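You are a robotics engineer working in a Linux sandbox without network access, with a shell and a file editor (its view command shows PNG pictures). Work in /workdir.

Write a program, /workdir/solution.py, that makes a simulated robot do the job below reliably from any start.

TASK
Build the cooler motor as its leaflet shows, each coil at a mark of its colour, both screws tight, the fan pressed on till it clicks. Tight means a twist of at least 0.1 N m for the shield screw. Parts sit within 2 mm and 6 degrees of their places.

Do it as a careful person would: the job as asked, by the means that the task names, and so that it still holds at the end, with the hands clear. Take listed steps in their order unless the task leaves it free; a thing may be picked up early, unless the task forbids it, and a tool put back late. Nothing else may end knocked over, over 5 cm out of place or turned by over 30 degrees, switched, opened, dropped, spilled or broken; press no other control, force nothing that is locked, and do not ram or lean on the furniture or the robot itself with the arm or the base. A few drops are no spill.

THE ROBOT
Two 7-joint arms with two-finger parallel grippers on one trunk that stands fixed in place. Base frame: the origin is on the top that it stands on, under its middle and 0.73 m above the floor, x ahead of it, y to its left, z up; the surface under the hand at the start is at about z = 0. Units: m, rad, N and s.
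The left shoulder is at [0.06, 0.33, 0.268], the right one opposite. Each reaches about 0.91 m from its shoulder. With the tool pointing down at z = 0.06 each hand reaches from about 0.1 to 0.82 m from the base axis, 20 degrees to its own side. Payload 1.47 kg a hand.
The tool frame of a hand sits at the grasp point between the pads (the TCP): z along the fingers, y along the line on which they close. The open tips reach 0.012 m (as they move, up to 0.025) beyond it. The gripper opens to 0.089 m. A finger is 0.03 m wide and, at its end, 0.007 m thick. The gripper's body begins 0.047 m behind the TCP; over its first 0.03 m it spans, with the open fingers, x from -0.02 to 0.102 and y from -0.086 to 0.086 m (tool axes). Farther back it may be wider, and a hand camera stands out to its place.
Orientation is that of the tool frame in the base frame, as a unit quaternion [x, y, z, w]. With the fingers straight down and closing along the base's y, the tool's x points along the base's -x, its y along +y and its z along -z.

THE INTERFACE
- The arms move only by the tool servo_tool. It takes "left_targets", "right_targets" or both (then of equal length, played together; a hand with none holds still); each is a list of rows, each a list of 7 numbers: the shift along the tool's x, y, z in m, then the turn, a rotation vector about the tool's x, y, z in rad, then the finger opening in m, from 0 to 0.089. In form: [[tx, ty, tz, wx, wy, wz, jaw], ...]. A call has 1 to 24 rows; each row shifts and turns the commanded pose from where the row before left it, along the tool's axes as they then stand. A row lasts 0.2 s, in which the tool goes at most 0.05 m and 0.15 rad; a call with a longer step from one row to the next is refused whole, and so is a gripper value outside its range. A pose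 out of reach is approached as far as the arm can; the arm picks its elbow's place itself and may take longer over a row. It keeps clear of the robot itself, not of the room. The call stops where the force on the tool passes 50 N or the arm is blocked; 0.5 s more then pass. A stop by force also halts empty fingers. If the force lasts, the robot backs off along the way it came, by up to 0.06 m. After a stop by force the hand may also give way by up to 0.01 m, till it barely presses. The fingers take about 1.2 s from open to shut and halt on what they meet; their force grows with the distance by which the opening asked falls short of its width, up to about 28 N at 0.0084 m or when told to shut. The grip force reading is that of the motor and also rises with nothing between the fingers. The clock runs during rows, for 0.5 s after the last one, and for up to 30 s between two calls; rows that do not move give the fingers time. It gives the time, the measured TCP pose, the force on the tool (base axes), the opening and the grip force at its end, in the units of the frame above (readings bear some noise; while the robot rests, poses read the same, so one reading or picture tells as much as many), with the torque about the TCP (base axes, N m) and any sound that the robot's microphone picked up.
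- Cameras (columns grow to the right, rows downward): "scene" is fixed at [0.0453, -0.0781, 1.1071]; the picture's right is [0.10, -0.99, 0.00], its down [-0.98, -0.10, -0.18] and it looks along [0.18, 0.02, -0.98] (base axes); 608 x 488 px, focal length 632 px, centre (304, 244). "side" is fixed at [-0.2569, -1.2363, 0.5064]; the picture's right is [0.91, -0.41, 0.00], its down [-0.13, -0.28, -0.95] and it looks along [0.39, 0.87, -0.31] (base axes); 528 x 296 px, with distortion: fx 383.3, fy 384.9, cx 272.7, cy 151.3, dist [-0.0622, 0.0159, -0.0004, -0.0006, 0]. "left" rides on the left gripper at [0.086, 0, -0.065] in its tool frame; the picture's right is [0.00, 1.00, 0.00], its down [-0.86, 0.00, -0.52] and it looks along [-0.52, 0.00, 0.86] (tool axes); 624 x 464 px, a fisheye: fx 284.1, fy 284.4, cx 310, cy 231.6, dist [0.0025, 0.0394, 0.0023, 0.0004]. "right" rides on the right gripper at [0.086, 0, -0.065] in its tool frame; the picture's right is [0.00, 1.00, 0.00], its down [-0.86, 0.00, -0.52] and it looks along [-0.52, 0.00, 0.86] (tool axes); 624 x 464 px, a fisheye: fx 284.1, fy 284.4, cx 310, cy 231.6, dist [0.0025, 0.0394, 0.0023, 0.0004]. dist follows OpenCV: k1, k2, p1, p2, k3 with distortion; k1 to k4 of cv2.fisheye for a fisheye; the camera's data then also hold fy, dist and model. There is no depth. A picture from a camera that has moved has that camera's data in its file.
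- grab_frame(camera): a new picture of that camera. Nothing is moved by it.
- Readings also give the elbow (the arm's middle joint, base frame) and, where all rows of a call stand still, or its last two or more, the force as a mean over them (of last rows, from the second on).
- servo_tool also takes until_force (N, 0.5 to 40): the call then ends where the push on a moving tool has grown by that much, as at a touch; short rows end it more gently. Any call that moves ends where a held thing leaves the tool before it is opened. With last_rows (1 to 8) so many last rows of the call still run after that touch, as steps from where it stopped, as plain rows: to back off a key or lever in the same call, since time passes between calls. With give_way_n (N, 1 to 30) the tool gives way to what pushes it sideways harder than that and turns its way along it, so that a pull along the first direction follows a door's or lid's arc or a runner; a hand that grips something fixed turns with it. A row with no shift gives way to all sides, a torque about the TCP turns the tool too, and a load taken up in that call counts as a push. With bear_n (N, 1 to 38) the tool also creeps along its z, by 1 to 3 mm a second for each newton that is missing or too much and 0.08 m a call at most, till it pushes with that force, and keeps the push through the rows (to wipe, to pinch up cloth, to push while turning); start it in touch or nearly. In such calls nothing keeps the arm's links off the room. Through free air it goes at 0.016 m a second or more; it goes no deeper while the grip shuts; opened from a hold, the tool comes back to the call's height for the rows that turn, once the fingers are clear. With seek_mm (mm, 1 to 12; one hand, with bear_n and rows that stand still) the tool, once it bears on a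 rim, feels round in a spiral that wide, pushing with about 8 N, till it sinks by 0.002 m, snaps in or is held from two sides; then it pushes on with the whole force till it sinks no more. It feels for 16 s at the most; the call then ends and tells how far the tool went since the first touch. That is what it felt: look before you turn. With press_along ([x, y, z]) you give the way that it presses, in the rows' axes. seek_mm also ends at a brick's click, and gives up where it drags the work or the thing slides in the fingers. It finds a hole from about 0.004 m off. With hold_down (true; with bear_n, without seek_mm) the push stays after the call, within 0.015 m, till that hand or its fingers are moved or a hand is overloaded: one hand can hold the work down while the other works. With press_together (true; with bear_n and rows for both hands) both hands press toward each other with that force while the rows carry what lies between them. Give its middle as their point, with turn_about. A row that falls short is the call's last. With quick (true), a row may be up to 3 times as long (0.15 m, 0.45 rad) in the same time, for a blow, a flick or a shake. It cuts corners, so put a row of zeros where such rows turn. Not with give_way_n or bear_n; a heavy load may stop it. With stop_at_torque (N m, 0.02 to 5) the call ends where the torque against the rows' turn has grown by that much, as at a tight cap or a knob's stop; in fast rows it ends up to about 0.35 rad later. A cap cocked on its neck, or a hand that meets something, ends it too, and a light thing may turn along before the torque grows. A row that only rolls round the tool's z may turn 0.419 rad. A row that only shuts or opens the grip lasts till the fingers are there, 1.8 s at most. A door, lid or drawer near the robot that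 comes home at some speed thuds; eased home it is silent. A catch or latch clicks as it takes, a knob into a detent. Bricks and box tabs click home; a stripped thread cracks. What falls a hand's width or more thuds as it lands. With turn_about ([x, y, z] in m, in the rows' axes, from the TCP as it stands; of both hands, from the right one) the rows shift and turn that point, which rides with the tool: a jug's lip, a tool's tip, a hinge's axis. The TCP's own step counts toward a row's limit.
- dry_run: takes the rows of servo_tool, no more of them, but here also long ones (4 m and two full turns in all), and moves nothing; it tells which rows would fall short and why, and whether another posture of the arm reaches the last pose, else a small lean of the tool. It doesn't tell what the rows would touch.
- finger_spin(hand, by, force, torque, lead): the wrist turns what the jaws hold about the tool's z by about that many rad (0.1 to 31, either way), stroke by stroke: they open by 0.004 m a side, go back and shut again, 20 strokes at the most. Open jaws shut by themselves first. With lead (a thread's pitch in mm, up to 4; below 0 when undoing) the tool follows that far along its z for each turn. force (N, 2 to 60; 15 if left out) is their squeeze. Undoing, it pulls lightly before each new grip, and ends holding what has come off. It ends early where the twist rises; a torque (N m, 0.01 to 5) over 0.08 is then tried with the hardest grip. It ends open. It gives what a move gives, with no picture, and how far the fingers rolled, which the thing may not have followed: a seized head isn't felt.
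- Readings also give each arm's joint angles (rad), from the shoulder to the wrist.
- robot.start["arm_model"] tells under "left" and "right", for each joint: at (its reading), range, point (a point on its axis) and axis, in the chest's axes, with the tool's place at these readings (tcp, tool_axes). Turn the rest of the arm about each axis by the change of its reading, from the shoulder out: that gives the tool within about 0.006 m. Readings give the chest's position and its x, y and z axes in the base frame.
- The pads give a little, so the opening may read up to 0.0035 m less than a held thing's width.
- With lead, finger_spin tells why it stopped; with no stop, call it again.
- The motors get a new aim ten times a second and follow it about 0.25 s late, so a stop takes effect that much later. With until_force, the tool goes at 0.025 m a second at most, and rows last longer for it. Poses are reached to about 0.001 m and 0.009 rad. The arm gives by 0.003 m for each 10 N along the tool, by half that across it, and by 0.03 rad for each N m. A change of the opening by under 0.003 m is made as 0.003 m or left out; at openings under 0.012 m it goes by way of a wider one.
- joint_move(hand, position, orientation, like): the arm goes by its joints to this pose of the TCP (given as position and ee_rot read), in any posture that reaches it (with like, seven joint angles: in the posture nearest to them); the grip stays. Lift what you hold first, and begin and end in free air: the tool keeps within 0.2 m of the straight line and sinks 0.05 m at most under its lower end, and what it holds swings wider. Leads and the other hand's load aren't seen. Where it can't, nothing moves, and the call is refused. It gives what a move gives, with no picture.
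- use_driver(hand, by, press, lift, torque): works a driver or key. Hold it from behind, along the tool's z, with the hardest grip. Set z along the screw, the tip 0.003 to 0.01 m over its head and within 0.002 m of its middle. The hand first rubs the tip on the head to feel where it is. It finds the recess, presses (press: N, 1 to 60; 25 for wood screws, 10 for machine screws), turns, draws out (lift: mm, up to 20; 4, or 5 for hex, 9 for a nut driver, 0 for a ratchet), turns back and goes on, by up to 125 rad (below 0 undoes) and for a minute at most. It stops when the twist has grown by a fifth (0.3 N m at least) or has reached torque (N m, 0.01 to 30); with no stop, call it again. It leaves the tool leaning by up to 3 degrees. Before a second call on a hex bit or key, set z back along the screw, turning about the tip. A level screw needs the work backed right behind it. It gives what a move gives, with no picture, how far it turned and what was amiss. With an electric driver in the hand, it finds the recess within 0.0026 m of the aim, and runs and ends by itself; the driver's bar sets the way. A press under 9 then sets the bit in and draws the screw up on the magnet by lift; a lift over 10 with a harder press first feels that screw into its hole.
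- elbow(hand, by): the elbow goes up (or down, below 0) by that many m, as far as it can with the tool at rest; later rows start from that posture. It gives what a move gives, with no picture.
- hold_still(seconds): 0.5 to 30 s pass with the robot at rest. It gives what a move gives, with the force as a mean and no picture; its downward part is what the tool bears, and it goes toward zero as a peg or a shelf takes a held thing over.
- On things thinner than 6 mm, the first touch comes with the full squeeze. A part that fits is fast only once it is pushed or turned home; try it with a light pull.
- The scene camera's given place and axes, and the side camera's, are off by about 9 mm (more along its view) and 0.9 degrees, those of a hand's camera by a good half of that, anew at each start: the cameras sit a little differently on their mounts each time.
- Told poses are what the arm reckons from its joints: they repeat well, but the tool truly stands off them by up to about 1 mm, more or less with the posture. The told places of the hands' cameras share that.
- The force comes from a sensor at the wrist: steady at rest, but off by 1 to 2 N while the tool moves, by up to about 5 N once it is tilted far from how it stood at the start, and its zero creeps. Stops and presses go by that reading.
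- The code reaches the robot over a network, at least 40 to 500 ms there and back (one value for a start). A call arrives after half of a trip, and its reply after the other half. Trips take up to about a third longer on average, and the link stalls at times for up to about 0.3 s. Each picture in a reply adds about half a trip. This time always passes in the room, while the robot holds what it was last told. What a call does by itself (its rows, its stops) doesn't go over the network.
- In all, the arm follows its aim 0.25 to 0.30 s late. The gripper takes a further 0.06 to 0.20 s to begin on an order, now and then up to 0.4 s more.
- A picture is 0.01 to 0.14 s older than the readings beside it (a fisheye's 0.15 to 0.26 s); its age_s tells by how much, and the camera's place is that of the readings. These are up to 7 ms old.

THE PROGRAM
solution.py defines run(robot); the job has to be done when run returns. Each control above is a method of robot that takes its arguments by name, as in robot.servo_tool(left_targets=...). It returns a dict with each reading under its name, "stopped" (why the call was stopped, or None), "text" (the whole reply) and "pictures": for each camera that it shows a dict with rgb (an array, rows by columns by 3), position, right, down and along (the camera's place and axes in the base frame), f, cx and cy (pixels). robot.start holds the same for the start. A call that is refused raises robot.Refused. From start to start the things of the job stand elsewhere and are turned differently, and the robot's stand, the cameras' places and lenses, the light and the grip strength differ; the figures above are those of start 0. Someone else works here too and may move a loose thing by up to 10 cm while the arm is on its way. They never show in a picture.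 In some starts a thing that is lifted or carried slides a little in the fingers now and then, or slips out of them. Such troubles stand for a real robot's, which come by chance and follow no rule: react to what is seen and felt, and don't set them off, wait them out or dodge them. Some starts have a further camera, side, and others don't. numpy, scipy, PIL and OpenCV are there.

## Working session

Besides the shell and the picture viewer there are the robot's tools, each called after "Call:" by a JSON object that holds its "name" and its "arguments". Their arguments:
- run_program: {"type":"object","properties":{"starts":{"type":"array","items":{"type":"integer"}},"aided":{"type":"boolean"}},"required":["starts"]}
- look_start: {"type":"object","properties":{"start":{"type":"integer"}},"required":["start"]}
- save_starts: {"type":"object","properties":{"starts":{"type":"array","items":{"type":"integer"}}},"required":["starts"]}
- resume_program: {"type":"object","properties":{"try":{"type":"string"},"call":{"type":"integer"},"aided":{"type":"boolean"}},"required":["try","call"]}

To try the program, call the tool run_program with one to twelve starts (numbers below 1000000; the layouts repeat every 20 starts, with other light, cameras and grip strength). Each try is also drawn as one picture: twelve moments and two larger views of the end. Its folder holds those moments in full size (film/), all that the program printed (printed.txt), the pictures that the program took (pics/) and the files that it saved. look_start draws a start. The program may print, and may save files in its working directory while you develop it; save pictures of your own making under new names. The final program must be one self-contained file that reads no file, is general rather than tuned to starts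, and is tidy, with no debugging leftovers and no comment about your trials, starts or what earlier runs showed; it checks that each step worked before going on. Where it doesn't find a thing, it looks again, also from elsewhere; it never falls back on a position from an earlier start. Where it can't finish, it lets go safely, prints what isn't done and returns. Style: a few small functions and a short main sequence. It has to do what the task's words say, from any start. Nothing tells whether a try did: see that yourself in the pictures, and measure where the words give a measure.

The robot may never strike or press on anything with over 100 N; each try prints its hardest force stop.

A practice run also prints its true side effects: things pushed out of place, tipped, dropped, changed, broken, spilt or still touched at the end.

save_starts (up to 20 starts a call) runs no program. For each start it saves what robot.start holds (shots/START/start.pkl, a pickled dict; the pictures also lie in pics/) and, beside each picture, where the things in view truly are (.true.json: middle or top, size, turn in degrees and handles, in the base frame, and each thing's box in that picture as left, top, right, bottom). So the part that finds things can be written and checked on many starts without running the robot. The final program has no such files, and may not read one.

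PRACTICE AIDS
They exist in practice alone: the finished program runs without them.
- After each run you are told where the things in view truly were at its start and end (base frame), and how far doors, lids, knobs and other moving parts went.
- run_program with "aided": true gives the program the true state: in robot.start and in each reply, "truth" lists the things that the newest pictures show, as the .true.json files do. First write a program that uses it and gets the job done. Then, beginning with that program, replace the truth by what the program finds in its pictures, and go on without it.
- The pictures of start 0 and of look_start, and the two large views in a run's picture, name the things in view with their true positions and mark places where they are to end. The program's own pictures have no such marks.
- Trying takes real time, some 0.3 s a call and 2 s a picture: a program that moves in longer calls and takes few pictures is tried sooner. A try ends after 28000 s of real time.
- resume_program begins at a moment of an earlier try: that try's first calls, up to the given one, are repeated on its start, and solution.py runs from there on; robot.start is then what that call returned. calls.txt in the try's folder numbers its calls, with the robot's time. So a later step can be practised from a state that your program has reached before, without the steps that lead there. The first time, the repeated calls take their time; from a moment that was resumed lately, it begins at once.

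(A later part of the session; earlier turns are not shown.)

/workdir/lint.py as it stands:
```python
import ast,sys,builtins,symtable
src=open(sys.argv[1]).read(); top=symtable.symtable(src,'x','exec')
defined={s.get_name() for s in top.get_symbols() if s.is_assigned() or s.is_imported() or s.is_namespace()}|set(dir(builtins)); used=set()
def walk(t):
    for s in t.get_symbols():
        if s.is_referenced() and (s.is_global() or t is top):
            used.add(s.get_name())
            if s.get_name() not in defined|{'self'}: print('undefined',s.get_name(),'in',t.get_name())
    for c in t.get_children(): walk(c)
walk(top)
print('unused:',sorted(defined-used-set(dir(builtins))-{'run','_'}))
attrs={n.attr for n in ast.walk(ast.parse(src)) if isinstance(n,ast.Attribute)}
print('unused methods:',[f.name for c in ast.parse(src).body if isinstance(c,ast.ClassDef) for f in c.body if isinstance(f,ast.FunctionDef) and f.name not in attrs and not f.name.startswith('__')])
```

```bash
cd /workdir && ls src && wc -l src/*.py && cat mk.sh build.sh
```

```text
a_geometry.py
b_things.py
c_vision.py
d_arm.py
e_bench.py
f_moves.py
g_handling.py
h_fitting.py
i_driving.py
z_main.py
   178 src/a_geometry.py
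   140 src/b_things.py
   346 src/c_vision.py
   201 src/d_arm.py
   212 src/e_bench.py
   283 src/f_moves.py
   229 src/g_handling.py
   182 src/h_fitting.py
   189 src/i_driving.py
    42 src/z_main.py
  2002 total
#!/bin/sh
# mk.sh ["python settings"]  -> development solution.py
cd /workdir; ./build.sh; cat lib.py xdev.py > solution.py; echo "$1" >> solution.py; python lint.py lib.py; python -c "import ast;ast.parse(open('solution.py').read())"
#!/bin/sh
cd /workdir; cat src/[a-z]_*.py > lib.py
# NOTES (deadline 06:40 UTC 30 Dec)
Leaflet: 1 housing; 2 washer in pocket; 3 bearing; 4 4x red coils; 5 4x yellow; 6 rotor (long shaft up); 7 spacer; 8 bearing; 9 shield; 10 2 screws; 11 slinger; 12 fan.
Layouts: rotor tilted 31deg in layout 10, lying (over the driver) in 16; shield elsewhere in 3, 18.
servo_tool gives no pictures. call ~0.5s real, picture 0.7 s real. tools: xlib.py (dev Arm class), mont.py (montage), tl.py (truth tables)
Rows are relative to persistent COMMANDED pose (track it myself). Fingertip reach beyond TCP: gap .089:.0124 .07:.0186 .05:.0226 .036:.0244 <=.026:.025
J7 dead zone = camera facing own arm base; use joint_move(like=canonical q3=0 IK; Kin class in xlib). cam.py = View class + BA on housing marks (start0 left cam delta ~[-.0023 .0052 -.0107 .005 -.0014 -.0061] cam frame)
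Housing start0 centre (.355,-.089) marks r=.0527 z~.0406. Screws: phillips pan heads. washer/bearings on pedestals w/ pegs. pm.py = montage of pkl snaps
Motion: deadband 1mm/0.009rad (aim updates only when cmd differs by that), then lands with ~0.3mm random error. joint_move is absolute (within .3mm).
Coil (frame: truth centre, +x=tenon, truth yaw): shoe x -12.7..-9.6 (+-7.5, z8..32); white plate x -9.5..-8.1 (+-9.7); tape top z40 x -5.6..4.9 (halfwidth 10.5..12.9); copper back x=7.3; tenon to x=13.3 halfwidth 2.9->5.
Housing: top z40, octagon inner r43.5, outer 55, slot mouth +-3.9, back r49.0 +-5.8, marks r50.3..54.8 +-6.1, bosses r66 OD15 top z40, pocket r13.3 chamfer to 14.4
WORKED (aided): washer: tips z13, grip, touch floor (z10) over pocket, open -> seats at z5..7. coil: radial grip tips z33 offset -1mm (gap reads .0165), TCP at r=.0341, lower to TCP z .075, open to .024 -> falls to z10..
Housing is LOOSE (slides at ~9N). Canonical posture can't reach r<~0.2 from own base (q4 limit), max r~0.72.
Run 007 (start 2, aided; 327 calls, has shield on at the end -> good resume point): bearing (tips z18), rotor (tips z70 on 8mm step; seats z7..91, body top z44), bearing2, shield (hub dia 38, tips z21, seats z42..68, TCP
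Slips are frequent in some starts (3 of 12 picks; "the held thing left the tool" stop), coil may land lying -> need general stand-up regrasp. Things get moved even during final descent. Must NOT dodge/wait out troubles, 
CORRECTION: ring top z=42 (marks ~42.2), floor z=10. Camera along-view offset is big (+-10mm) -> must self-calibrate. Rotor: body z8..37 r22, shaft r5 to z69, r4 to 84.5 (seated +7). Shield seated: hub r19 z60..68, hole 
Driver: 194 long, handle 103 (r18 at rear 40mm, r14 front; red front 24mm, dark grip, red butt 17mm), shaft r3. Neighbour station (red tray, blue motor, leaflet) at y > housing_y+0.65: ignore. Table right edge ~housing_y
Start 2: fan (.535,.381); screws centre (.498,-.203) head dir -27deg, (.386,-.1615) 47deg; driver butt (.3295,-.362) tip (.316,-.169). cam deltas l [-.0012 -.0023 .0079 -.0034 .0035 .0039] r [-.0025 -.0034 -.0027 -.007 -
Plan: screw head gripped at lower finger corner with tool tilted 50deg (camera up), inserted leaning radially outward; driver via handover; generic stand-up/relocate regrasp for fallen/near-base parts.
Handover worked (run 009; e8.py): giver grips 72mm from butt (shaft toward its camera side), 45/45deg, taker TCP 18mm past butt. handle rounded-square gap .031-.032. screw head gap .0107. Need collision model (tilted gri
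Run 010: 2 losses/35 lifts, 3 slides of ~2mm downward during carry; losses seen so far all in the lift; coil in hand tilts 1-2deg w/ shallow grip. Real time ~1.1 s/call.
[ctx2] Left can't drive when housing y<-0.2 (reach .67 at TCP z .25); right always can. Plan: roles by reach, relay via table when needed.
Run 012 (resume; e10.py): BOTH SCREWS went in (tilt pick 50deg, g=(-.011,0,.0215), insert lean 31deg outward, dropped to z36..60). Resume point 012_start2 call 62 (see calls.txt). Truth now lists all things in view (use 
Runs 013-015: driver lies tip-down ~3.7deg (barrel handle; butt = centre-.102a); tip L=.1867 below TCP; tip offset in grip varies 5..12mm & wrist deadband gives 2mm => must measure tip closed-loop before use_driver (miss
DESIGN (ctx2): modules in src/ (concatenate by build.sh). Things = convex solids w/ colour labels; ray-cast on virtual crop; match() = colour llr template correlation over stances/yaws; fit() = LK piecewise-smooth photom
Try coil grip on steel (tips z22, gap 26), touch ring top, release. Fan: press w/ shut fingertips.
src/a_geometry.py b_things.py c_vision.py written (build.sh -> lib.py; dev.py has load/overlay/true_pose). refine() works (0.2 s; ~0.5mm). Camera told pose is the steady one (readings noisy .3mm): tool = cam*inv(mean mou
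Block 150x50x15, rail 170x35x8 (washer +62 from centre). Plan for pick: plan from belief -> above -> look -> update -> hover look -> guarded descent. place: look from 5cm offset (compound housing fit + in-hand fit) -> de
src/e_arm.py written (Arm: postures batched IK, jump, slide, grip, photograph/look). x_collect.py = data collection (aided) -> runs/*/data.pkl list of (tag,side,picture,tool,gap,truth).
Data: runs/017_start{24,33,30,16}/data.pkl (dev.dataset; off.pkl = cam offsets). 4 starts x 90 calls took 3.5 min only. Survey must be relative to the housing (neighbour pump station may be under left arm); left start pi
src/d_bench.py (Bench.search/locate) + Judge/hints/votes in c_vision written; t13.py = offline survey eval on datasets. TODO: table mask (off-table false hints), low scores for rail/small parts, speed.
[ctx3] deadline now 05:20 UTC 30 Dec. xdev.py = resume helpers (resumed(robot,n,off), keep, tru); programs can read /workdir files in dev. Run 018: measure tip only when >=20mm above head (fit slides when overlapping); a
Run 019: use_driver WORKED on 1 screw (4 calls, 40 rad, stop 'the twist has grown', head top 60->54). Driver slid 8mm out of grip meanwhile -> touch tip on hub top for length before each aim; grip deeper (tips 60mm from 
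Plan ctx3: holds table (bite, depth, lean, pad offset) x symmetries, lazy by cost; overhead look + hover look for pick, same for place; after release touch top w/ fingertips (height check/press) + picture; keep shallow c
src now: a_geometry b_things c_vision d_arm e_bench f_moves (survey/calibrate/find/travel); note() = debug print to strip at the end
[ctx4] wrote src/g_handling.py (holds, pick, lay_down, relay), h_fitting.py (Step, insert, press_home, fit), i_driving.py; main goes to src/z_main.py (build.sh: lib = a..y)
mk.sh "STOP=k; RESUME=('0NN_startS',job)" builds dev solution (xdev.py harness: log.txt, snapN.jpg, states.pkl, views.pkl in the run folder; resume at the call no. printed in '===== job' lines). t21/t22/t24 = offline pla
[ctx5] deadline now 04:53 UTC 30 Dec
rail searched first w/ 'laden' colour; fit() verifies by touch only; harness guard MAXT troubles; t27/t28/t30 offline search checks
Run 022 (0,2,3 parallel; 35 min): washer/bearing/coils/relay work. Found: in-hand refine drifts along line of sight (freeze x, ry); proud bias -0.9; leaflet fit off 10-20mm -> false bearings/screws; arms can't come near 
Run 023 = dry_run probe, accidentally unaided (counts 1 in tally as 'other version'); use aided for probes
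Self-collision (runs 024/025 dry_run): other arm's column: keep all hand points >=0.17 from its axis; own base: fingers as 2 spheres tool(0.003,+-0.044,-0.008) >=0.0907 from base+(0.014,0) (open fingers); own arm reaches
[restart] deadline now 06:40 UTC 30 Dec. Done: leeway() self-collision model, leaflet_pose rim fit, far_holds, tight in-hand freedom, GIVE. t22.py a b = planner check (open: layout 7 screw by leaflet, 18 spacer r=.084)
```

```bash
cd /workdir && cat src/z_main.py && cat xdev.py
```

```text
# ---------------------------------------------------------------- the job

BEFORE_SCREWING = [Step(WASHER, 6, 9.4, drop=10.3), Step(BEARING, 11, 13.8, drop=1.2),
                   *[Step(kind, 30, 49.4, drop=7.5) for kind in (RED_COIL, YELLOW_COIL) for _ in range(4)],
                   Step(ROTOR, 49.2, 90.8), Step(SPACER, 48.5, 53.3, gap=13), Step(BEARING, 57, 61.3, gap=14),
                   Step(SHIELD, 55, 68.2, gap=18, drags=0), *[Step(SCREW, 48, 59.3, drop=1.5, drags=8)] * 2]
AFTER_SCREWING = [Step(SLINGER, 71, 74.1, gap=14), Step(FAN, 87, 96)]


def screw_down(bench):
    try:
        for screw in bench.of(SCREW):
            screw.tried = ()
            persist(tighten, bench, screw, tries=10)
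    finally:
        persist(return_driver, bench, tries=8)


def clear_away(bench):
    """Lays down what is still held and takes both hands out of the way."""
    for arm in bench.arms:
        if arm.held:
            set_aside(bench, arm)
    for arm in bench.arms:
        park(bench, arm)


def run(robot):
    bench = Bench(robot)
    jobs = ([("finding the parts", survey, 1, ())] + [(step.kind.name, fit, 14, [step]) for step in BEFORE_SCREWING]
            + [("tightening the screws", screw_down, 1, ())] + [(step.kind.name, fit, 14, [step]) for step in AFTER_SCREWING])
    with suppress(Trouble):
        while jobs:
            name, action, tries, arguments = jobs[0]
            note("=====", name)
            persist(action, bench, *arguments, tries=tries)
            jobs.pop(0)
    with suppress(Trouble):
        persist(clear_away, bench)
    print("Not done: " + ", ".join(job[0] for job in jobs) if jobs else "The motor is built.")


# ---- development harness
import pickle, time, os, copy, traceback, builtins
np.set_printoptions(precision=4,suppress=True,linewidth=200)
LOG=open('log.txt','w'); SN=[]; RB=None
def note(*w): builtins.print(f'{RB.n:4d}',*w,file=LOG,flush=True)
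class Stop(Exception): pass
TROUBLES=[]; MAXT=14
def print(*w):
    note('!!',*w); builtins.print(RB.n,*w); TROUBLES.append(w)
    if len(TROUBLES)>=MAXT or sum('to be seen' in str(t[0]) for t in TROUBLES)>=2: raise Stop
class Proxy:
    def __init__(s,robot): s.r=robot; s.start=robot.start; s.Refused=robot.Refused; s.n=0; s.truth=robot.start.get('truth'); s.t=0
    def __getattr__(s,name):
        f=getattr(s.r,name)
        def g(**k):
            s.n+=1
            try: r=f(**k)
            except s.Refused as e: s.n-=1; note('REFUSED',name,k.get('hand'),np.round(k.get('position',0),3),np.round(k.get('orientation',0),2),np.round(k.get('like',0),2),str(e)[:150]); raise
            s.truth=r.get('truth',s.truth); s.t=r.get('t',s.t)
            x=[l[:150] for l in r['text'].split('\n') if l and not l.startswith(('t:','left_','right_','chest','truth','picture','stops so far','head pan')) and 'joints allow' not in l]
            if x and name!='grab_frame':
                h='left' if 'left_targets' in k or k.get('hand')=='left' else 'right'
                note('   .',name,h[0],x,np.round(r[h+'_ft_force'],1))
            return r
        return g
def snap(view,kind,at,tag,n=160):
    p=Patch(view,at[:3,3],1.25*kind.radius+0.006,n); im=np.clip(255*(np.maximum(p.rgb,0)/255)**(1/1.4),0,255).astype(np.uint8)
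    f=kind.regions[p.draw(kind.solids,at)[1]]; e=(f!=np.roll(f,1,0))|(f!=np.roll(f,1,1)); im[e]=(im[e]*0.55+np.array([0,255,0])*0.45)
    im[~p.free]=im[~p.free]*0.75+np.array([0,0,50]); im=np.ascontiguousarray(im[::-1,::-1]); cv2.putText(im,f'{RB.n} {tag}',(2,11),0,0.4,(255,255,0),1); SN.append(im)
KN={'washer':WASHER,'bearing':BEARING,'red pole':RED_COIL,'yellow pole':YELLOW_COIL,'rotor spacer':SPACER,'cage rotor':ROTOR,'motor shield':SHIELD,'shield screw':SCREW,'slinger':SLINGER,'fan':FAN,'screwdriver':DRIVER,'frame':HOUSING}
def tru(thing):
    c=[t for t in RB.truth or [] if next((k for n,k in KN.items() if n in t['name']),None) is thing.kind]
    if c:
        t=min(c,key=lambda t:length(thing.place-t['centre'])); note('      true-est',((t['centre']-thing.place)*1e3).round(1),'yaw',t['yaw'],round(heading(thing.at[:3,0])),'tilt',t['tilt'])
VIEWS=[]
def keep(view,tag,things=()):
    pic=dict(view.picture); pic['rgb']=cv2.imencode('.jpg',pic['rgb'],[1,97,cv2.IMWRITE_JPEG_SAMPLING_FACTOR,cv2.IMWRITE_JPEG_SAMPLING_FACTOR_444])[1]; VIEWS.append((RB.n,tag,pic,view.tool,view.offset.copy(),np.packbits(view.free>0),[(t.kind.name,t.at.copy(),t.score,t.fitted) for t in things]))
def wrap():
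    global track_held
    c,t,h,l=Bench.confirm,Bench.track,track_held,Bench.look
    def confirm(s,thing,views):
        try: c(s,thing,views)
        finally: snap(views[-1],thing.kind,thing.at,'conf'); tru(thing)
    def track(s,thing,views,fr):
        at=t(s,thing,views,fr); snap(views[-1],thing.kind,thing.at if at is None else at,'trk' if at is not None else 'LOST'); tru(thing); return at
    def held(arm,view,*a,**k):
        h(arm,view,*a,**k); snap(View(view.picture,view.tool,arm.gap,arm.offset),arm.held.kind,arm.held.at,'held'); tru(arm.held)
    def look(s,arm,reply=None):
        v=l(s,arm,reply)
        if KEEP: keep(v,arm.side,s.things)
        return v
    Bench.confirm,Bench.track,track_held,Bench.look=confirm,track,held,look
def save_state(B,jobs_done):
    st=dict(n=RB.n,done=jobs_done,home=B.home,things=[(t.kind.name,t.at,t.score,t.fitted,t.tried) for t in B.things],area=B.area,marks={k.name:v for k,v in B.marks.items()},
      arms=[{k:v for k,v in a.__dict__.items() if k not in('robot','held')} for a in B.arms],held=[a.held and B.things.index(a.held) for a in B.arms])
    STATES.append(copy.deepcopy(st))
def load_state(B,st):
    K={k.name:k for k in KINDS+(LEAFLET,)}; B.things=[Thing(K[n],*r) for n,*r in st['things']]; B.area=st["area"]; B.wall=next(t.place[0] for t in B.things if t.kind is LEAFLET)+0.1; B.marks={K[n]:v for n,v in st['marks'].items()}
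    for t in B.things: t.at=pose(Rotation.from_matrix(t.at[:3,:3]).as_matrix(),t.at[:3,3])
    for a,d,h in zip(B.arms,st['arms'],st['held']): a.__dict__.update(d); a.held=None if h is None else B.things[h]
    RB.n=st['n']; B.home=st.get('home')
STATES=[]; RESUME=None; STOP=99; KEEP=True
real_run=run
def run(robot):
    global RB,persist,Bench
    RB=Proxy(robot); wrap(); p=persist; t0=time.time(); count=[0]; st=None
    if RESUME:
        d,k=RESUME; st=next(s for s in pickle.load(open(f'/workdir/runs/{d}/states.pkl','rb')) if s['done']==k)
        RB.start=pickle.load(open(f"/workdir/shots/{int(d.split('start')[1])%40}/start.pkl",'rb'))
    def top(action,bench,*a,**k):
        if action in (survey,fit,screw_down):
            i=count[0]; count[0]+=1
            if st and i<st['done']: return
            if st and i==st['done']: load_state(bench,st)
            save_state(bench,i); note('===== job',i,'t',RB.t,'real',round(time.time()-t0),'cpu',round(time.process_time()))
            if i>=STOP: raise Stop
        r=p(action,bench,*a,**k)
        if action is survey:
            for t in bench.things: note(t.kind.name,t.place,round(heading(t.at[:3,0])),round(t.at[2,2],2),round(t.score,2))
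            note(bench.marks.values())
        return r
    persist=top
    try: real_run(RB)
    except Stop: pass
    except Exception: builtins.print(traceback.format_exc()[-1500:])
    finally:
        pickle.dump(STATES,open('states.pkl','wb'))
        pickle.dump(VIEWS,open('views.pkl','wb'))
        for k in range(0,len(SN),63):
            part=SN[k:k+63]; part+=[np.zeros_like(SN[0])]*(-len(part)%9)
            cv2.imwrite(f'snap{k//63}.jpg',np.vstack([np.hstack(part[i:i+9]) for i in range(0,len(part),9)])[...,::-1])
        builtins.print('calls',RB.n,'t',RB.t,'real',round(time.time()-t0))
```

```bash
cd /workdir && cat src/d_arm.py src/e_bench.py
```

```text
# ---------------------------------------------------------------- the arms

OPEN, SPARE, LONGEST_STRETCH = 0.089, 0.007, 0.635
HOPS = [turn("z", angle)[:2, 0] * radius for radius, step in ((0, 360), (0.0012, 60), (0.0023, 36)) for angle in turns(step)]


class Trouble(Exception):
    """A step did not go as planned and has to be tried anew."""


@dataclass(eq=False)
class Hold:
    tool: np.ndarray  # in the thing's frame
    width: float
    cost: float
    opening: float  # on the way to the thing


def tool_down(place, camera_heading, pitch=0.0):
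    """Fingers down, the camera on the side of that heading; pitch swings the fingers toward the camera's side."""
    return shift(*place) @ turn("z", camera_heading) @ turn("x", 180) @ turn("y", pitch)


class Arm:
    """One arm: `tool` is where it stands, `aim` where it was told to, `grasp` the held thing's pose in the tool."""

    def __init__(self, robot, side):
        self.robot, self.side = robot, side
        model, chest = robot.start["arm_model"][side], np.array(robot.start["chest position"])
        self.zero, self.limits = np.array(model["at"]), np.array(model["range"])
        self.axes, self.pivots = unit(np.array(model["axis"])), np.array(model["point"]) + chest
        self.zero_tool = pose(Rotation.from_matrix(np.array(model["tool_axes"]).T).as_matrix(), model["tcp"] + chest)
        self.base = self.pivots[0] * (1, 1, 0)
        self.offset, self.mounts, self.held, self.grasp = np.zeros(6), [], None, None
        self.parked = self.clicked = self.halted = False
        self.read(robot.start)
        self.aim, self.jaw = self.tool, OPEN

    def read(self, reply):
        self.tool = pose(Rotation.from_quat(reply[f"{self.side}_ee_rot"]).as_matrix(), reply[f"{self.side}_position"])
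        self.gap, self.angles = reply[f"{self.side}_finger_gap"], np.array(reply[f"{self.side}_joint angles"])
        self.push = reply[f"{self.side}_ft_force"][2]
        self.clicked |= bool(re.search("heard:.*(snap|click)", reply["text"]))
        if self.held:
            self.held.at = self.tool @ self.grasp
            if self.gap < 0.003 or "left the tool" in (reply["stopped"] or ""):
                lost, self.held, self.aim = self.held, None, self.tool
                lost.score = 0.0
                raise Trouble(f"the {lost.kind.name} slipped out")
        return reply

    def view(self, picture, links):
        """The view for a picture just taken; the camera's told place is steadier than the tool's."""
        self.mounts.append(inverse(self.tool) @ told_pose(picture))
        mount = np.mean(self.mounts, axis=0)
        self.mount = pose(Rotation.from_matrix(mount[:3, :3]).as_matrix(), mount[:3, 3])
        return View(picture, told_pose(picture) @ inverse(self.mount), self.gap, self.offset, links)

    def unmasked(self, view):
        """The same view with the held thing left in it."""
        return View(view.picture, view.tool, self.gap, self.offset)

    def outline(self):
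        """Points of the gripper and its load, in the tool frame."""
        hand = gripper_skin(round(max(self.gap, self.jaw) / MM))
        return np.r_[hand, carried(self.grasp, self.held.kind.corners)] if self.held else hand

    def links(self, with_hand):
        pivots = self.chain(self.angles[None])[1][0]
        hand = [tube(pivots[4], self.tool[:3, 3], 110)] if with_hand else []
        return [tube(pivots[1], pivots[3], 65), tube(pivots[3], pivots[4], 65)] + hand

    def chain(self, angles):
        """For rows of joint angles: the tool poses, a point on each joint's axis, and these axes."""
        at, pivots, axes = np.tile(np.eye(4), (len(angles), 1, 1)), [], []
        for pivot, axis, change in zip(self.pivots, self.axes, (angles - self.zero).T):
            pivots.append(at[:, :3, :3] @ pivot + at[:, :3, 3])
            axes.append(at[:, :3, :3] @ axis)
            joint = np.tile(np.eye(4), (len(angles), 1, 1))
            joint[:, :3, :3] = Rotation.from_rotvec(change[:, None] * axis).as_matrix()
            joint[:, :3, 3] = pivot - joint[:, :3, :3] @ pivot
            at = at @ joint
        return at @ self.zero_tool, np.stack(pivots, 1), np.stack(axes, 1)

    def postures(self, tools):
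        """Joint angles for each tool pose, and how awkward they are (infinite where out of reach)."""
        tools = np.array(tools)
        wrists = tools[:, :3, 3] - 0.25 * tools[:, :3, 2] - self.base
        angles = np.tile([0, 0.2, 0, 1.4, 0, 1.2, 0], (len(tools), 1))
        angles[:, 0] = np.arctan2(wrists[:, 1], wrists[:, 0]) * self.axes[0, 2]
        at, _, axes = self.chain(angles)
        angles[:, 6] = np.arctan2((np.cross(at[:, :3, 0], tools[:, :3, 0]) * axes[:, 6]).sum(1),
                                  (at[:, :3, 0] * tools[:, :3, 0]).sum(1))
        ease, bounded = np.array([1, 1, 0.15, 1, 1, 1, 1]), [1, 3, 5]
        for _ in range(25):
            at, pivots, axes = self.chain(angles)
            turning = Rotation.from_matrix(tools[:, :3, :3] @ at[:, :3, :3].transpose(0, 2, 1)).as_rotvec()
            error = np.c_[tools[:, :3, 3] - at[:, :3, 3], 0.3 * turning]
            rates = np.concatenate([np.cross(axes, at[:, None, :3, 3] - pivots), 0.3 * axes], 2) * ease[:, None]
            step = (rates @ np.linalg.solve(rates.transpose(0, 2, 1) @ rates + 1e-4 * np.eye(6), error[..., None]))[..., 0]
            angles += ease * step / np.maximum(1, 2 * np.abs(step).max(1, keepdims=True))
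            angles[:, bounded] = np.clip(angles[:, bounded], *(self.limits[bounded] + (0.08, -0.08)).T)
        angles = (angles + np.pi) % (2 * np.pi) - np.pi
        spare = np.minimum(angles - self.limits[:, 0], self.limits[:, 1] - angles)
        stretch = np.linalg.norm(pivots[:, 4] - pivots[:, 1], axis=1)
        cost = (np.abs(angles[:, 2]) + 0.3 * np.abs(angles[:, 4]) + 3 * np.maximum(0.4 - spare, 0).sum(1)
                + 30 * np.maximum(stretch - 0.6, 0) + 0.05 * np.abs(angles[:, 6]))
        reached = (np.linalg.norm(error, axis=1) < 0.001) & (spare.min(1) > 0.07) & (stretch < LONGEST_STRETCH)
        return angles, np.where(reached, cost, np.inf)

    def own_leeway(self, tools, gap):
        """For each pose: how far the fingers keep outside of what the robot forbids round this arm's column."""
        tips = [(0, y, finger_reach(gap) - 0.007) for y in both(gap / 2 + 0.002)]
        knuckles = [(0, y, -0.029) for y in both(gap / 4 + 0.056)]
        return np.min([level_distance(tools, points, self.base + (x, 0, 0)) - radius
                       for points, radius in ((tips, 0.086), (knuckles, 0.066)) for x in (0.017, 0, -0.026)], axis=0)

    def short_of(self, tool):
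        return length(step_between(self.tool, tool) * (1, 1, 1, 0.1, 0.1, 0.1))

    def jump(self, tool, angles):
        """Goes there by the joints; False if the robot finds no way."""
        try:
            reply = self.read(self.robot.joint_move(
                hand=self.side, position=tool[:3, 3].tolist(), like=np.clip(angles, *self.limits.T).tolist(),
                orientation=Rotation.from_matrix(tool[:3, :3]).as_quat().tolist()))
        except self.robot.Refused:
            return False
        arrived = self.short_of(tool) < 0.004
        self.aim, self.parked = tool if arrived else self.tool, False
        if "force" in (reply["stopped"] or ""):
            raise Trouble(f"the {self.side} arm met something")
        return arrived

    def rows(self, rows, **options):
        targets = [[*map(float, row), float(self.jaw)] for row in rows]
        return self.read(self.robot.servo_tool(**{f"{self.side}_targets": targets}, **options))

    def feel(self, tool, force=3, pace=0.0012):
        """Goes there in a straight line at `pace` m a row till it meets that force; gives the way left."""
        whole = step_between(self.aim, tool)
        count = int(max(length(whole[:3]) / pace, length(whole[3:]) / 0.14)) + 1
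        way = [nudged(self.aim, whole * index / count) for index in range(count + 1)]
        for first in range(0, count, 24):
            part = way[first:first + 25]
            stopped = self.rows([step_between(np.eye(4), inverse(a) @ b) for a, b in zip(part, part[1:])],
                                **{"until_force": force} if force else {})["stopped"]
            self.aim, self.parked = part[-1], False
            if stopped:
                along = unit(whole[:3] + 1e-9)
                on_line = shift(*along * (along @ (self.tool - self.aim)[:3, 3])) @ self.aim
                self.aim = on_line if "row's line" in stopped else self.tool
                break
        self.halted = bool(stopped)
        if not stopped and self.short_of(self.aim) > 0.002:
            self.aim = self.tool
        return self.short_of(tool)

    def slide(self, tool, force=None):
        """Goes there in a straight line that should be free."""
        if self.feel(tool, force, pace=0.025) > 0.004 and (self.halted or self.feel(tool, force, pace=0.025) > 0.004):
            raise Trouble(f"the {self.side} hand was held up")

    def hop_down(self, enough, force=3):
        """Touches down here and round about, without dragging anything along, till the tool gets lower than
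        `enough`; True if it did, else it ends where it got lowest."""
        def touch(aside):
            self.feel(shift(*aside, self.tool[2, 3] + 0.003 - start[2, 3]) @ start, force=None, pace=0.004)
            self.feel(shift(z=enough - 0.003 - self.aim[2, 3]) @ self.aim, force)
            note("hop", (aside * 1e3).round(1), round((self.tool[2, 3] - enough) * 1e3, 1))
            return self.tool[2, 3]

        start, heights = self.aim, []
        for aside in HOPS:
            heights.append(touch(aside))
            if heights[-1] < enough:
                return True
        return touch(HOPS[np.argmin(heights)]) < enough

    def rise(self, height):
        self.feel(shift(z=height) @ self.aim, force=None, pace=0.02)

    def grip(self, opening):
        if opening != self.jaw:
            self.jaw = min(opening, OPEN)
            self.rows([np.zeros(6)])

    def hold(self):
        return Hold(inverse(self.grasp), self.gap, 0, self.gap + SPARE + 0.001)

    def release(self):
        self.held = None
        self.grip(self.hold().opening)

    def bear(self, way, force, **options):
        """Presses along a way in base axes."""
        reply = self.rows([np.zeros(6)] * 8, bear_n=force, press_along=(way @ self.tool[:3, :3]).tolist(), **options)
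        self.aim = self.tool
        return reply


# ---------------------------------------------------------------- what is known of the bench

KINDS = (HOUSING, SHIELD, BLOCK, DRIVER, FAN, RED_COIL, YELLOW_COIL, ROTOR, RAIL, BEARING, WASHER, SPACER,
         SLINGER, SCREW)
SURE = 0.25  # the likeness from which a thing counts as seen
DEBUG = False


def best_views(views, place, radius, count):
    """The views that show most of what lies round a place, from nearest by."""
    def poorness(view):
        shown = view.shows(place + level_shifts(0.6 * radius, 3)).mean()
        return (length(view.eye - place) ** 2 + 4 * radius ** 2) / (view.eye[2] * shown ** 2 + 1e-9)
    return [view for view in sorted(views, key=poorness)[:count] if poorness(view) < 100]


def square(place, reach):
    return [(middle - reach, middle + reach) for middle in place[:2]]


class Bench:
    """The arms and the things seen so far. A thing with a score of 0 has gone from its place."""

    def __init__(self, robot):
        self.robot, self.arms = robot, [Arm(robot, side) for side in ("left", "right")]
        self.stands = [Thing(POST, np.eye(4), 1)] + [Thing(COLUMN, shift(*arm.base), 1) for arm in self.arms]
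        self.things, self.mistakes, self.area = [], [], ((-0.02, 0.72), (-0.6, 0.3))
        self.wall = 0.68  # how far ahead the hands may go
        self.marks = {RED_COIL: [], YELLOW_COIL: []}
        self.home = None  # where the driver lay when it was first taken
        self.unchecked = None  # the arm, the part and the hold of a part that was let go over its seat

    def other(self, arm):
        return self.arms[1 - self.arms.index(arm)]

    def look(self, arm, reply=None):
        reply = reply or self.robot.grab_frame(camera=arm.side)
        load = [solid.placed(arm.held.at) for solid in arm.held.kind.solids] if arm.held else []
        return arm.view(reply["pictures"][arm.side], load + arm.links(False) + self.other(arm).links(True))

    def of(self, kind):
        return [thing for thing in self.things if thing.kind is kind]

    def near(self, place, reach, but=None):
        return [thing for thing in self.stands + self.things
                if thing is not but and thing.score and length(thing.place[:2] - place[:2]) < thing.kind.radius + reach]

    def room(self, tool, points, but=None):
        """How far these points of the tool keep off all things."""
        points = carried(tool, points)
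        return min([0.03, self.wall - points[:, 0].max()]
                   + [clearance(thing.kind.solids, thing.at, points) for thing in self.near(tool[:3, 3], 0.25, but)])

    def floors(self, kind, place):
        """The heights on which a thing of that kind could rest about there."""
        supports = [thing for thing in self.near(place, 0.01) if thing.fitted or thing.kind in (RAIL, BLOCK)]
        if kind.radius > 0.03 or not supports:
            return {0.0, PEG_HEIGHT} if kind in (WASHER, BEARING) and not self.of(RAIL) else {0.0}
        rays = unit(level_shifts(0.005, 3) - (0, 0, 1))
        depths = [cast(thing.kind.solids, thing.at, place * (1, 1, 0) + (0, 0, 1), rays)[0] for thing in supports]
        return set(np.maximum(1 - np.min(depths, axis=0), 0).round(3).tolist())

    def locate(self, kind, views, place, reach, but=None):
        """The likeliest thing of that kind near a place, if any. Colours tell where it is, edges how it lies."""
        views = best_views(views, place, kind.radius, 3)
        hiding, guesses, found = self.near(place, 0.08, but), [], []
        floors = self.floors(kind, place) if views else ()
        if kind is SCREW:
            screws = [screw_near(views, place, floor, max(reach, 0.01), hiding) for floor in floors]
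            return max(screws, key=lambda screw: screw.score, default=None)
        for floor, stance in product(floors, range(len(kind.stances))):
            poses = best_poses(kind, kind.poses(place, floor, stance), views[:2], reach, hiding)
            unlike = [at for at in poses if length(step_between(poses[0], at)[3:]) > 0.7]
            guesses += [(likeness(kind, at, views[:2], hiding), at) for at in [poses[0], *unlike[:1]]]
        guesses.sort(key=lambda guess: -guess[0])
        for score, at in guesses[:4]:
            if score > max(0.3 * SURE, guesses[0][0] - (0.1 if kind is ROTOR else 0.25)):
                tilt = 0.2 if kind is ROTOR and at[2, 2] < 0.99 else 0.01  # it may lean on something
                for _ in range(3 if kind in (DRIVER, RAIL) else 1 + (kind is ROTOR)):
                    at, explained = refine(kind, at, views[:2], (4, 4, 0.01, tilt, tilt, 10), hiding)
                thing = Thing(kind, at, likeness(kind, at, views, hiding))
                found.append((max(explained, 1) * (thing.score + 0.2), thing))
                if DEBUG: print("      ", kind.name, at[:3, 3].round(3), round(heading(at[:3, 0])), at[2].round(1)[:3], round(score, 2), round(thing.score, 2), round(explained))
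        return max(found, key=lambda pair: pair[0], default=(0, None))[1]

    def taken(self, found):
        """Whether a known thing is where this one seems to be."""
        return any(clearance(thing.kind.solids, thing.at, found.place[None]) < 0
                   or clearance(thing.kind.solids, thing.at, carried(found.at, found.kind.corners)) < -0.3 * found.kind.radius
                   or (thing.kind.key == found.kind.key and apart(thing.at, found.at) < 0.8 * found.kind.radius)
                   for thing in self.near(found.place, 0.05))

    def merit(self, thing):
        """A find's score, which counts less in an unusual stance, and for a screw right beside other things:
        their edges look like one."""
        unusual = abs(thing.at[2, 2] - thing.kind.stances[0][0][2, 2]) > 0.5
        crowded = thing.kind is SCREW and max(1 - self.room(thing.at, np.zeros((1, 3)), thing) / 0.015, 0)
        return thing.score / (1 + unusual + 2 * crowded)

    def search(self, kinds, views, area, on_top=False):
        """Adds what the views show of the things that are not yet known; with `on_top`, also on other things.
        A thing that has toppled may hide its telltale colour, so any unexplained spot is tried in the end."""
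        for kind, colour in [(kind, kind.key) for kind in kinds] + [(kind, "other") for kind in kinds if kind.radius < 0.06]:
            missing = kind.count - len(self.of(kind))
            if not missing:
                continue
            hiding = [thing for thing in self.near(np.zeros(3), np.inf)
                      if not (thing.kind is RAIL and kind in (WASHER, BEARING))
                      and not (on_top and thing.kind in (RAIL, BLOCK, HOUSING, SHIELD) and colour != "other")]
            places, found = hints(kind, colour, views, area, hiding), []
            for place in places[:missing + 9]:
                if sum(self.merit(thing) > 1.8 * SURE for thing in found) < missing:
                    thing = self.locate(kind, views, place, 0.075 if kind is DRIVER else 0.5 * kind.radius)
                    if thing and not self.taken(thing) and all(apart(thing.at, other.at) > 0.003 for other in found):
                        thing.score *= 0.7 ** sum(old.kind is kind and apart(old.at, thing.at) < 0.01 for old in self.mistakes)
                        found.append(thing)
            note(kind.name, colour, len(places), [(*t.place[:2].round(3).tolist(), round(t.score, 2)) for t in found])
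            for thing in sorted(found, key=self.merit, reverse=True):
                inside = all(low < value < high for value, (low, high) in zip(thing.place, area))
                if inside and thing.score > SURE and len(self.of(kind)) < kind.count and not self.taken(thing):
                    self.things.append(thing)

    def place_leaflet(self, views):
        self.search([LEAFLET], views, ((0.3, 0.85), self.area[1]))
        for leaflet in self.of(LEAFLET):
            leaflet.at = leaflet_pose(leaflet.at, views)
            self.wall = leaflet.place[0] + 0.1  # it stands with its back to the wall

    def track(self, thing, views, freedom):
        """The pose in these views of the motor's leading part, or None where the newest does not show it about there."""
        kind, hiding = self.seen_as(thing, 0.12)
        turned = best_poses(kind, [thing.at @ turn("z", angle) for angle in range(-15, 16, 3)], views, 0.005, hiding)[0]
        starts = [thing.at, turned] if length(step_between(thing.at, turned) * (8, 8, 0, 0, 0, 1)) > 0.03 else [thing.at]
        at = best_fit(kind, starts, views, freedom, hiding)
        voted = best_poses(kind, [at], views[-1:], 0.015, hiding)[0]
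        scores = [likeness(kind, guess, views[-1:], hiding) for guess in (at, voted)]
        note("track", kind.name, np.round(scores, 2), (step_between(thing.at, at) * (1e3, 1e3, 1e3, 57, 57, 57)).round(1),
             round(apart(at, voted) * 1e3, 1), len(starts))
        return at if scores[0] > 0.4 * SURE and (apart(at, voted) < 0.004 or scores[0] > 0.85 * scores[1]) else None

    def seen_as(self, lead, reach):
        """The shape that the motor shows with this leading part, and the things round it that may hide some of it."""
        hiding = self.near(lead.place, reach, lead)
        if lead.kind is HOUSING:
            return HOUSING, hiding
        return CLOSED, [thing for thing in hiding if not (thing.fitted and thing.kind in (HOUSING, SCREW))]

    def hidden(self, thing, view):
        """Whether other things hide much of this one in that view."""
        rays = carried(thing.at, thing.kind.corners) - view.eye
        return np.mean(np.any([cast(other.kind.solids, other.at, view.eye, unit(rays))[0] < np.linalg.norm(rays, axis=1) - 0.005
                               for other in self.near(thing.place, 0.08, thing)], axis=0)) > 0.5

    def confirm(self, thing, views):
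        """Measures a loose thing afresh from near by."""
        found = self.locate(thing.kind, views, thing.place, 0.012, thing)
        hiding = self.near(thing.place, 0.08, thing)
        if not found or found.score < 0.8 * SURE or likeness(thing.kind, found.at, views[-1:], hiding) < 0.4 * SURE:
            self.lose(thing)
            raise Trouble(f"the {thing.kind.name} is not where it was")
        at = thing.kind.nearest_twin(found.at, thing.at)
        step, thing.at, thing.score = step_between(thing.at, at), at, found.score
        note("confirm", thing.kind.name, round(found.score, 2), (step * (1e3, 1e3, 1e3, 57, 57, 57)).round(1))
        if length(step[3:]) > 0.4:
            raise Trouble(f"the {thing.kind.name} lies otherwise than it seemed")

    def lose(self, thing):
        thing.score, thing.fitted = 0.0, False
        self.mistakes.append(Thing(thing.kind, thing.at))

    def part(self, kind):
        return next((thing for thing in self.of(kind) if thing.fitted), None)

    @property
    def lead(self):
        """The part by which the motor is best seen."""
        return self.part(SHIELD) or self.part(HOUSING)

    @property
    def motor(self):
        """The motor's pose on the bench's top."""
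        return shift(z=-self.lead.place[2]) @ self.lead.at

    def move_motor(self, change):
        for thing in self.things:
            if thing.fitted:
                thing.at = change @ thing.at

    def track_motor(self, views):
        """Follows the motor, which stands loose."""
        lead = self.lead
        at = self.track(lead, views, (2, 2, 1 if len(views) > 1 else 0.1, 0.01, 0.01, 3))
        moved = at is None
        if moved:
            at = self.whereabouts(lead, views[-1:])
        self.move_motor(shift(z=lead.place[2] - at[2, 3]) @ at @ inverse(lead.at))
        if moved:
            raise Trouble("the motor is not where it was")

    def whereabouts(self, lead, views):
        """The pose of the motor's leading part after the motor has been moved."""
        kind, hiding = self.seen_as(lead, 0.25)
        hiding = [thing for thing in hiding if not thing.fitted]
        at = best_poses(kind, [lead.at @ turn("z", angle) for angle in range(-90, 90, 6)], views, 0.11, hiding)[0]
        at = refine(kind, at, views, (4, 4, 0.1, 0.01, 0.01, 8), hiding)[0]
        return at if likeness(kind, at, views, hiding) > 0.5 * SURE else lead.at


def note(*words):
    print("   ", *words)
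```

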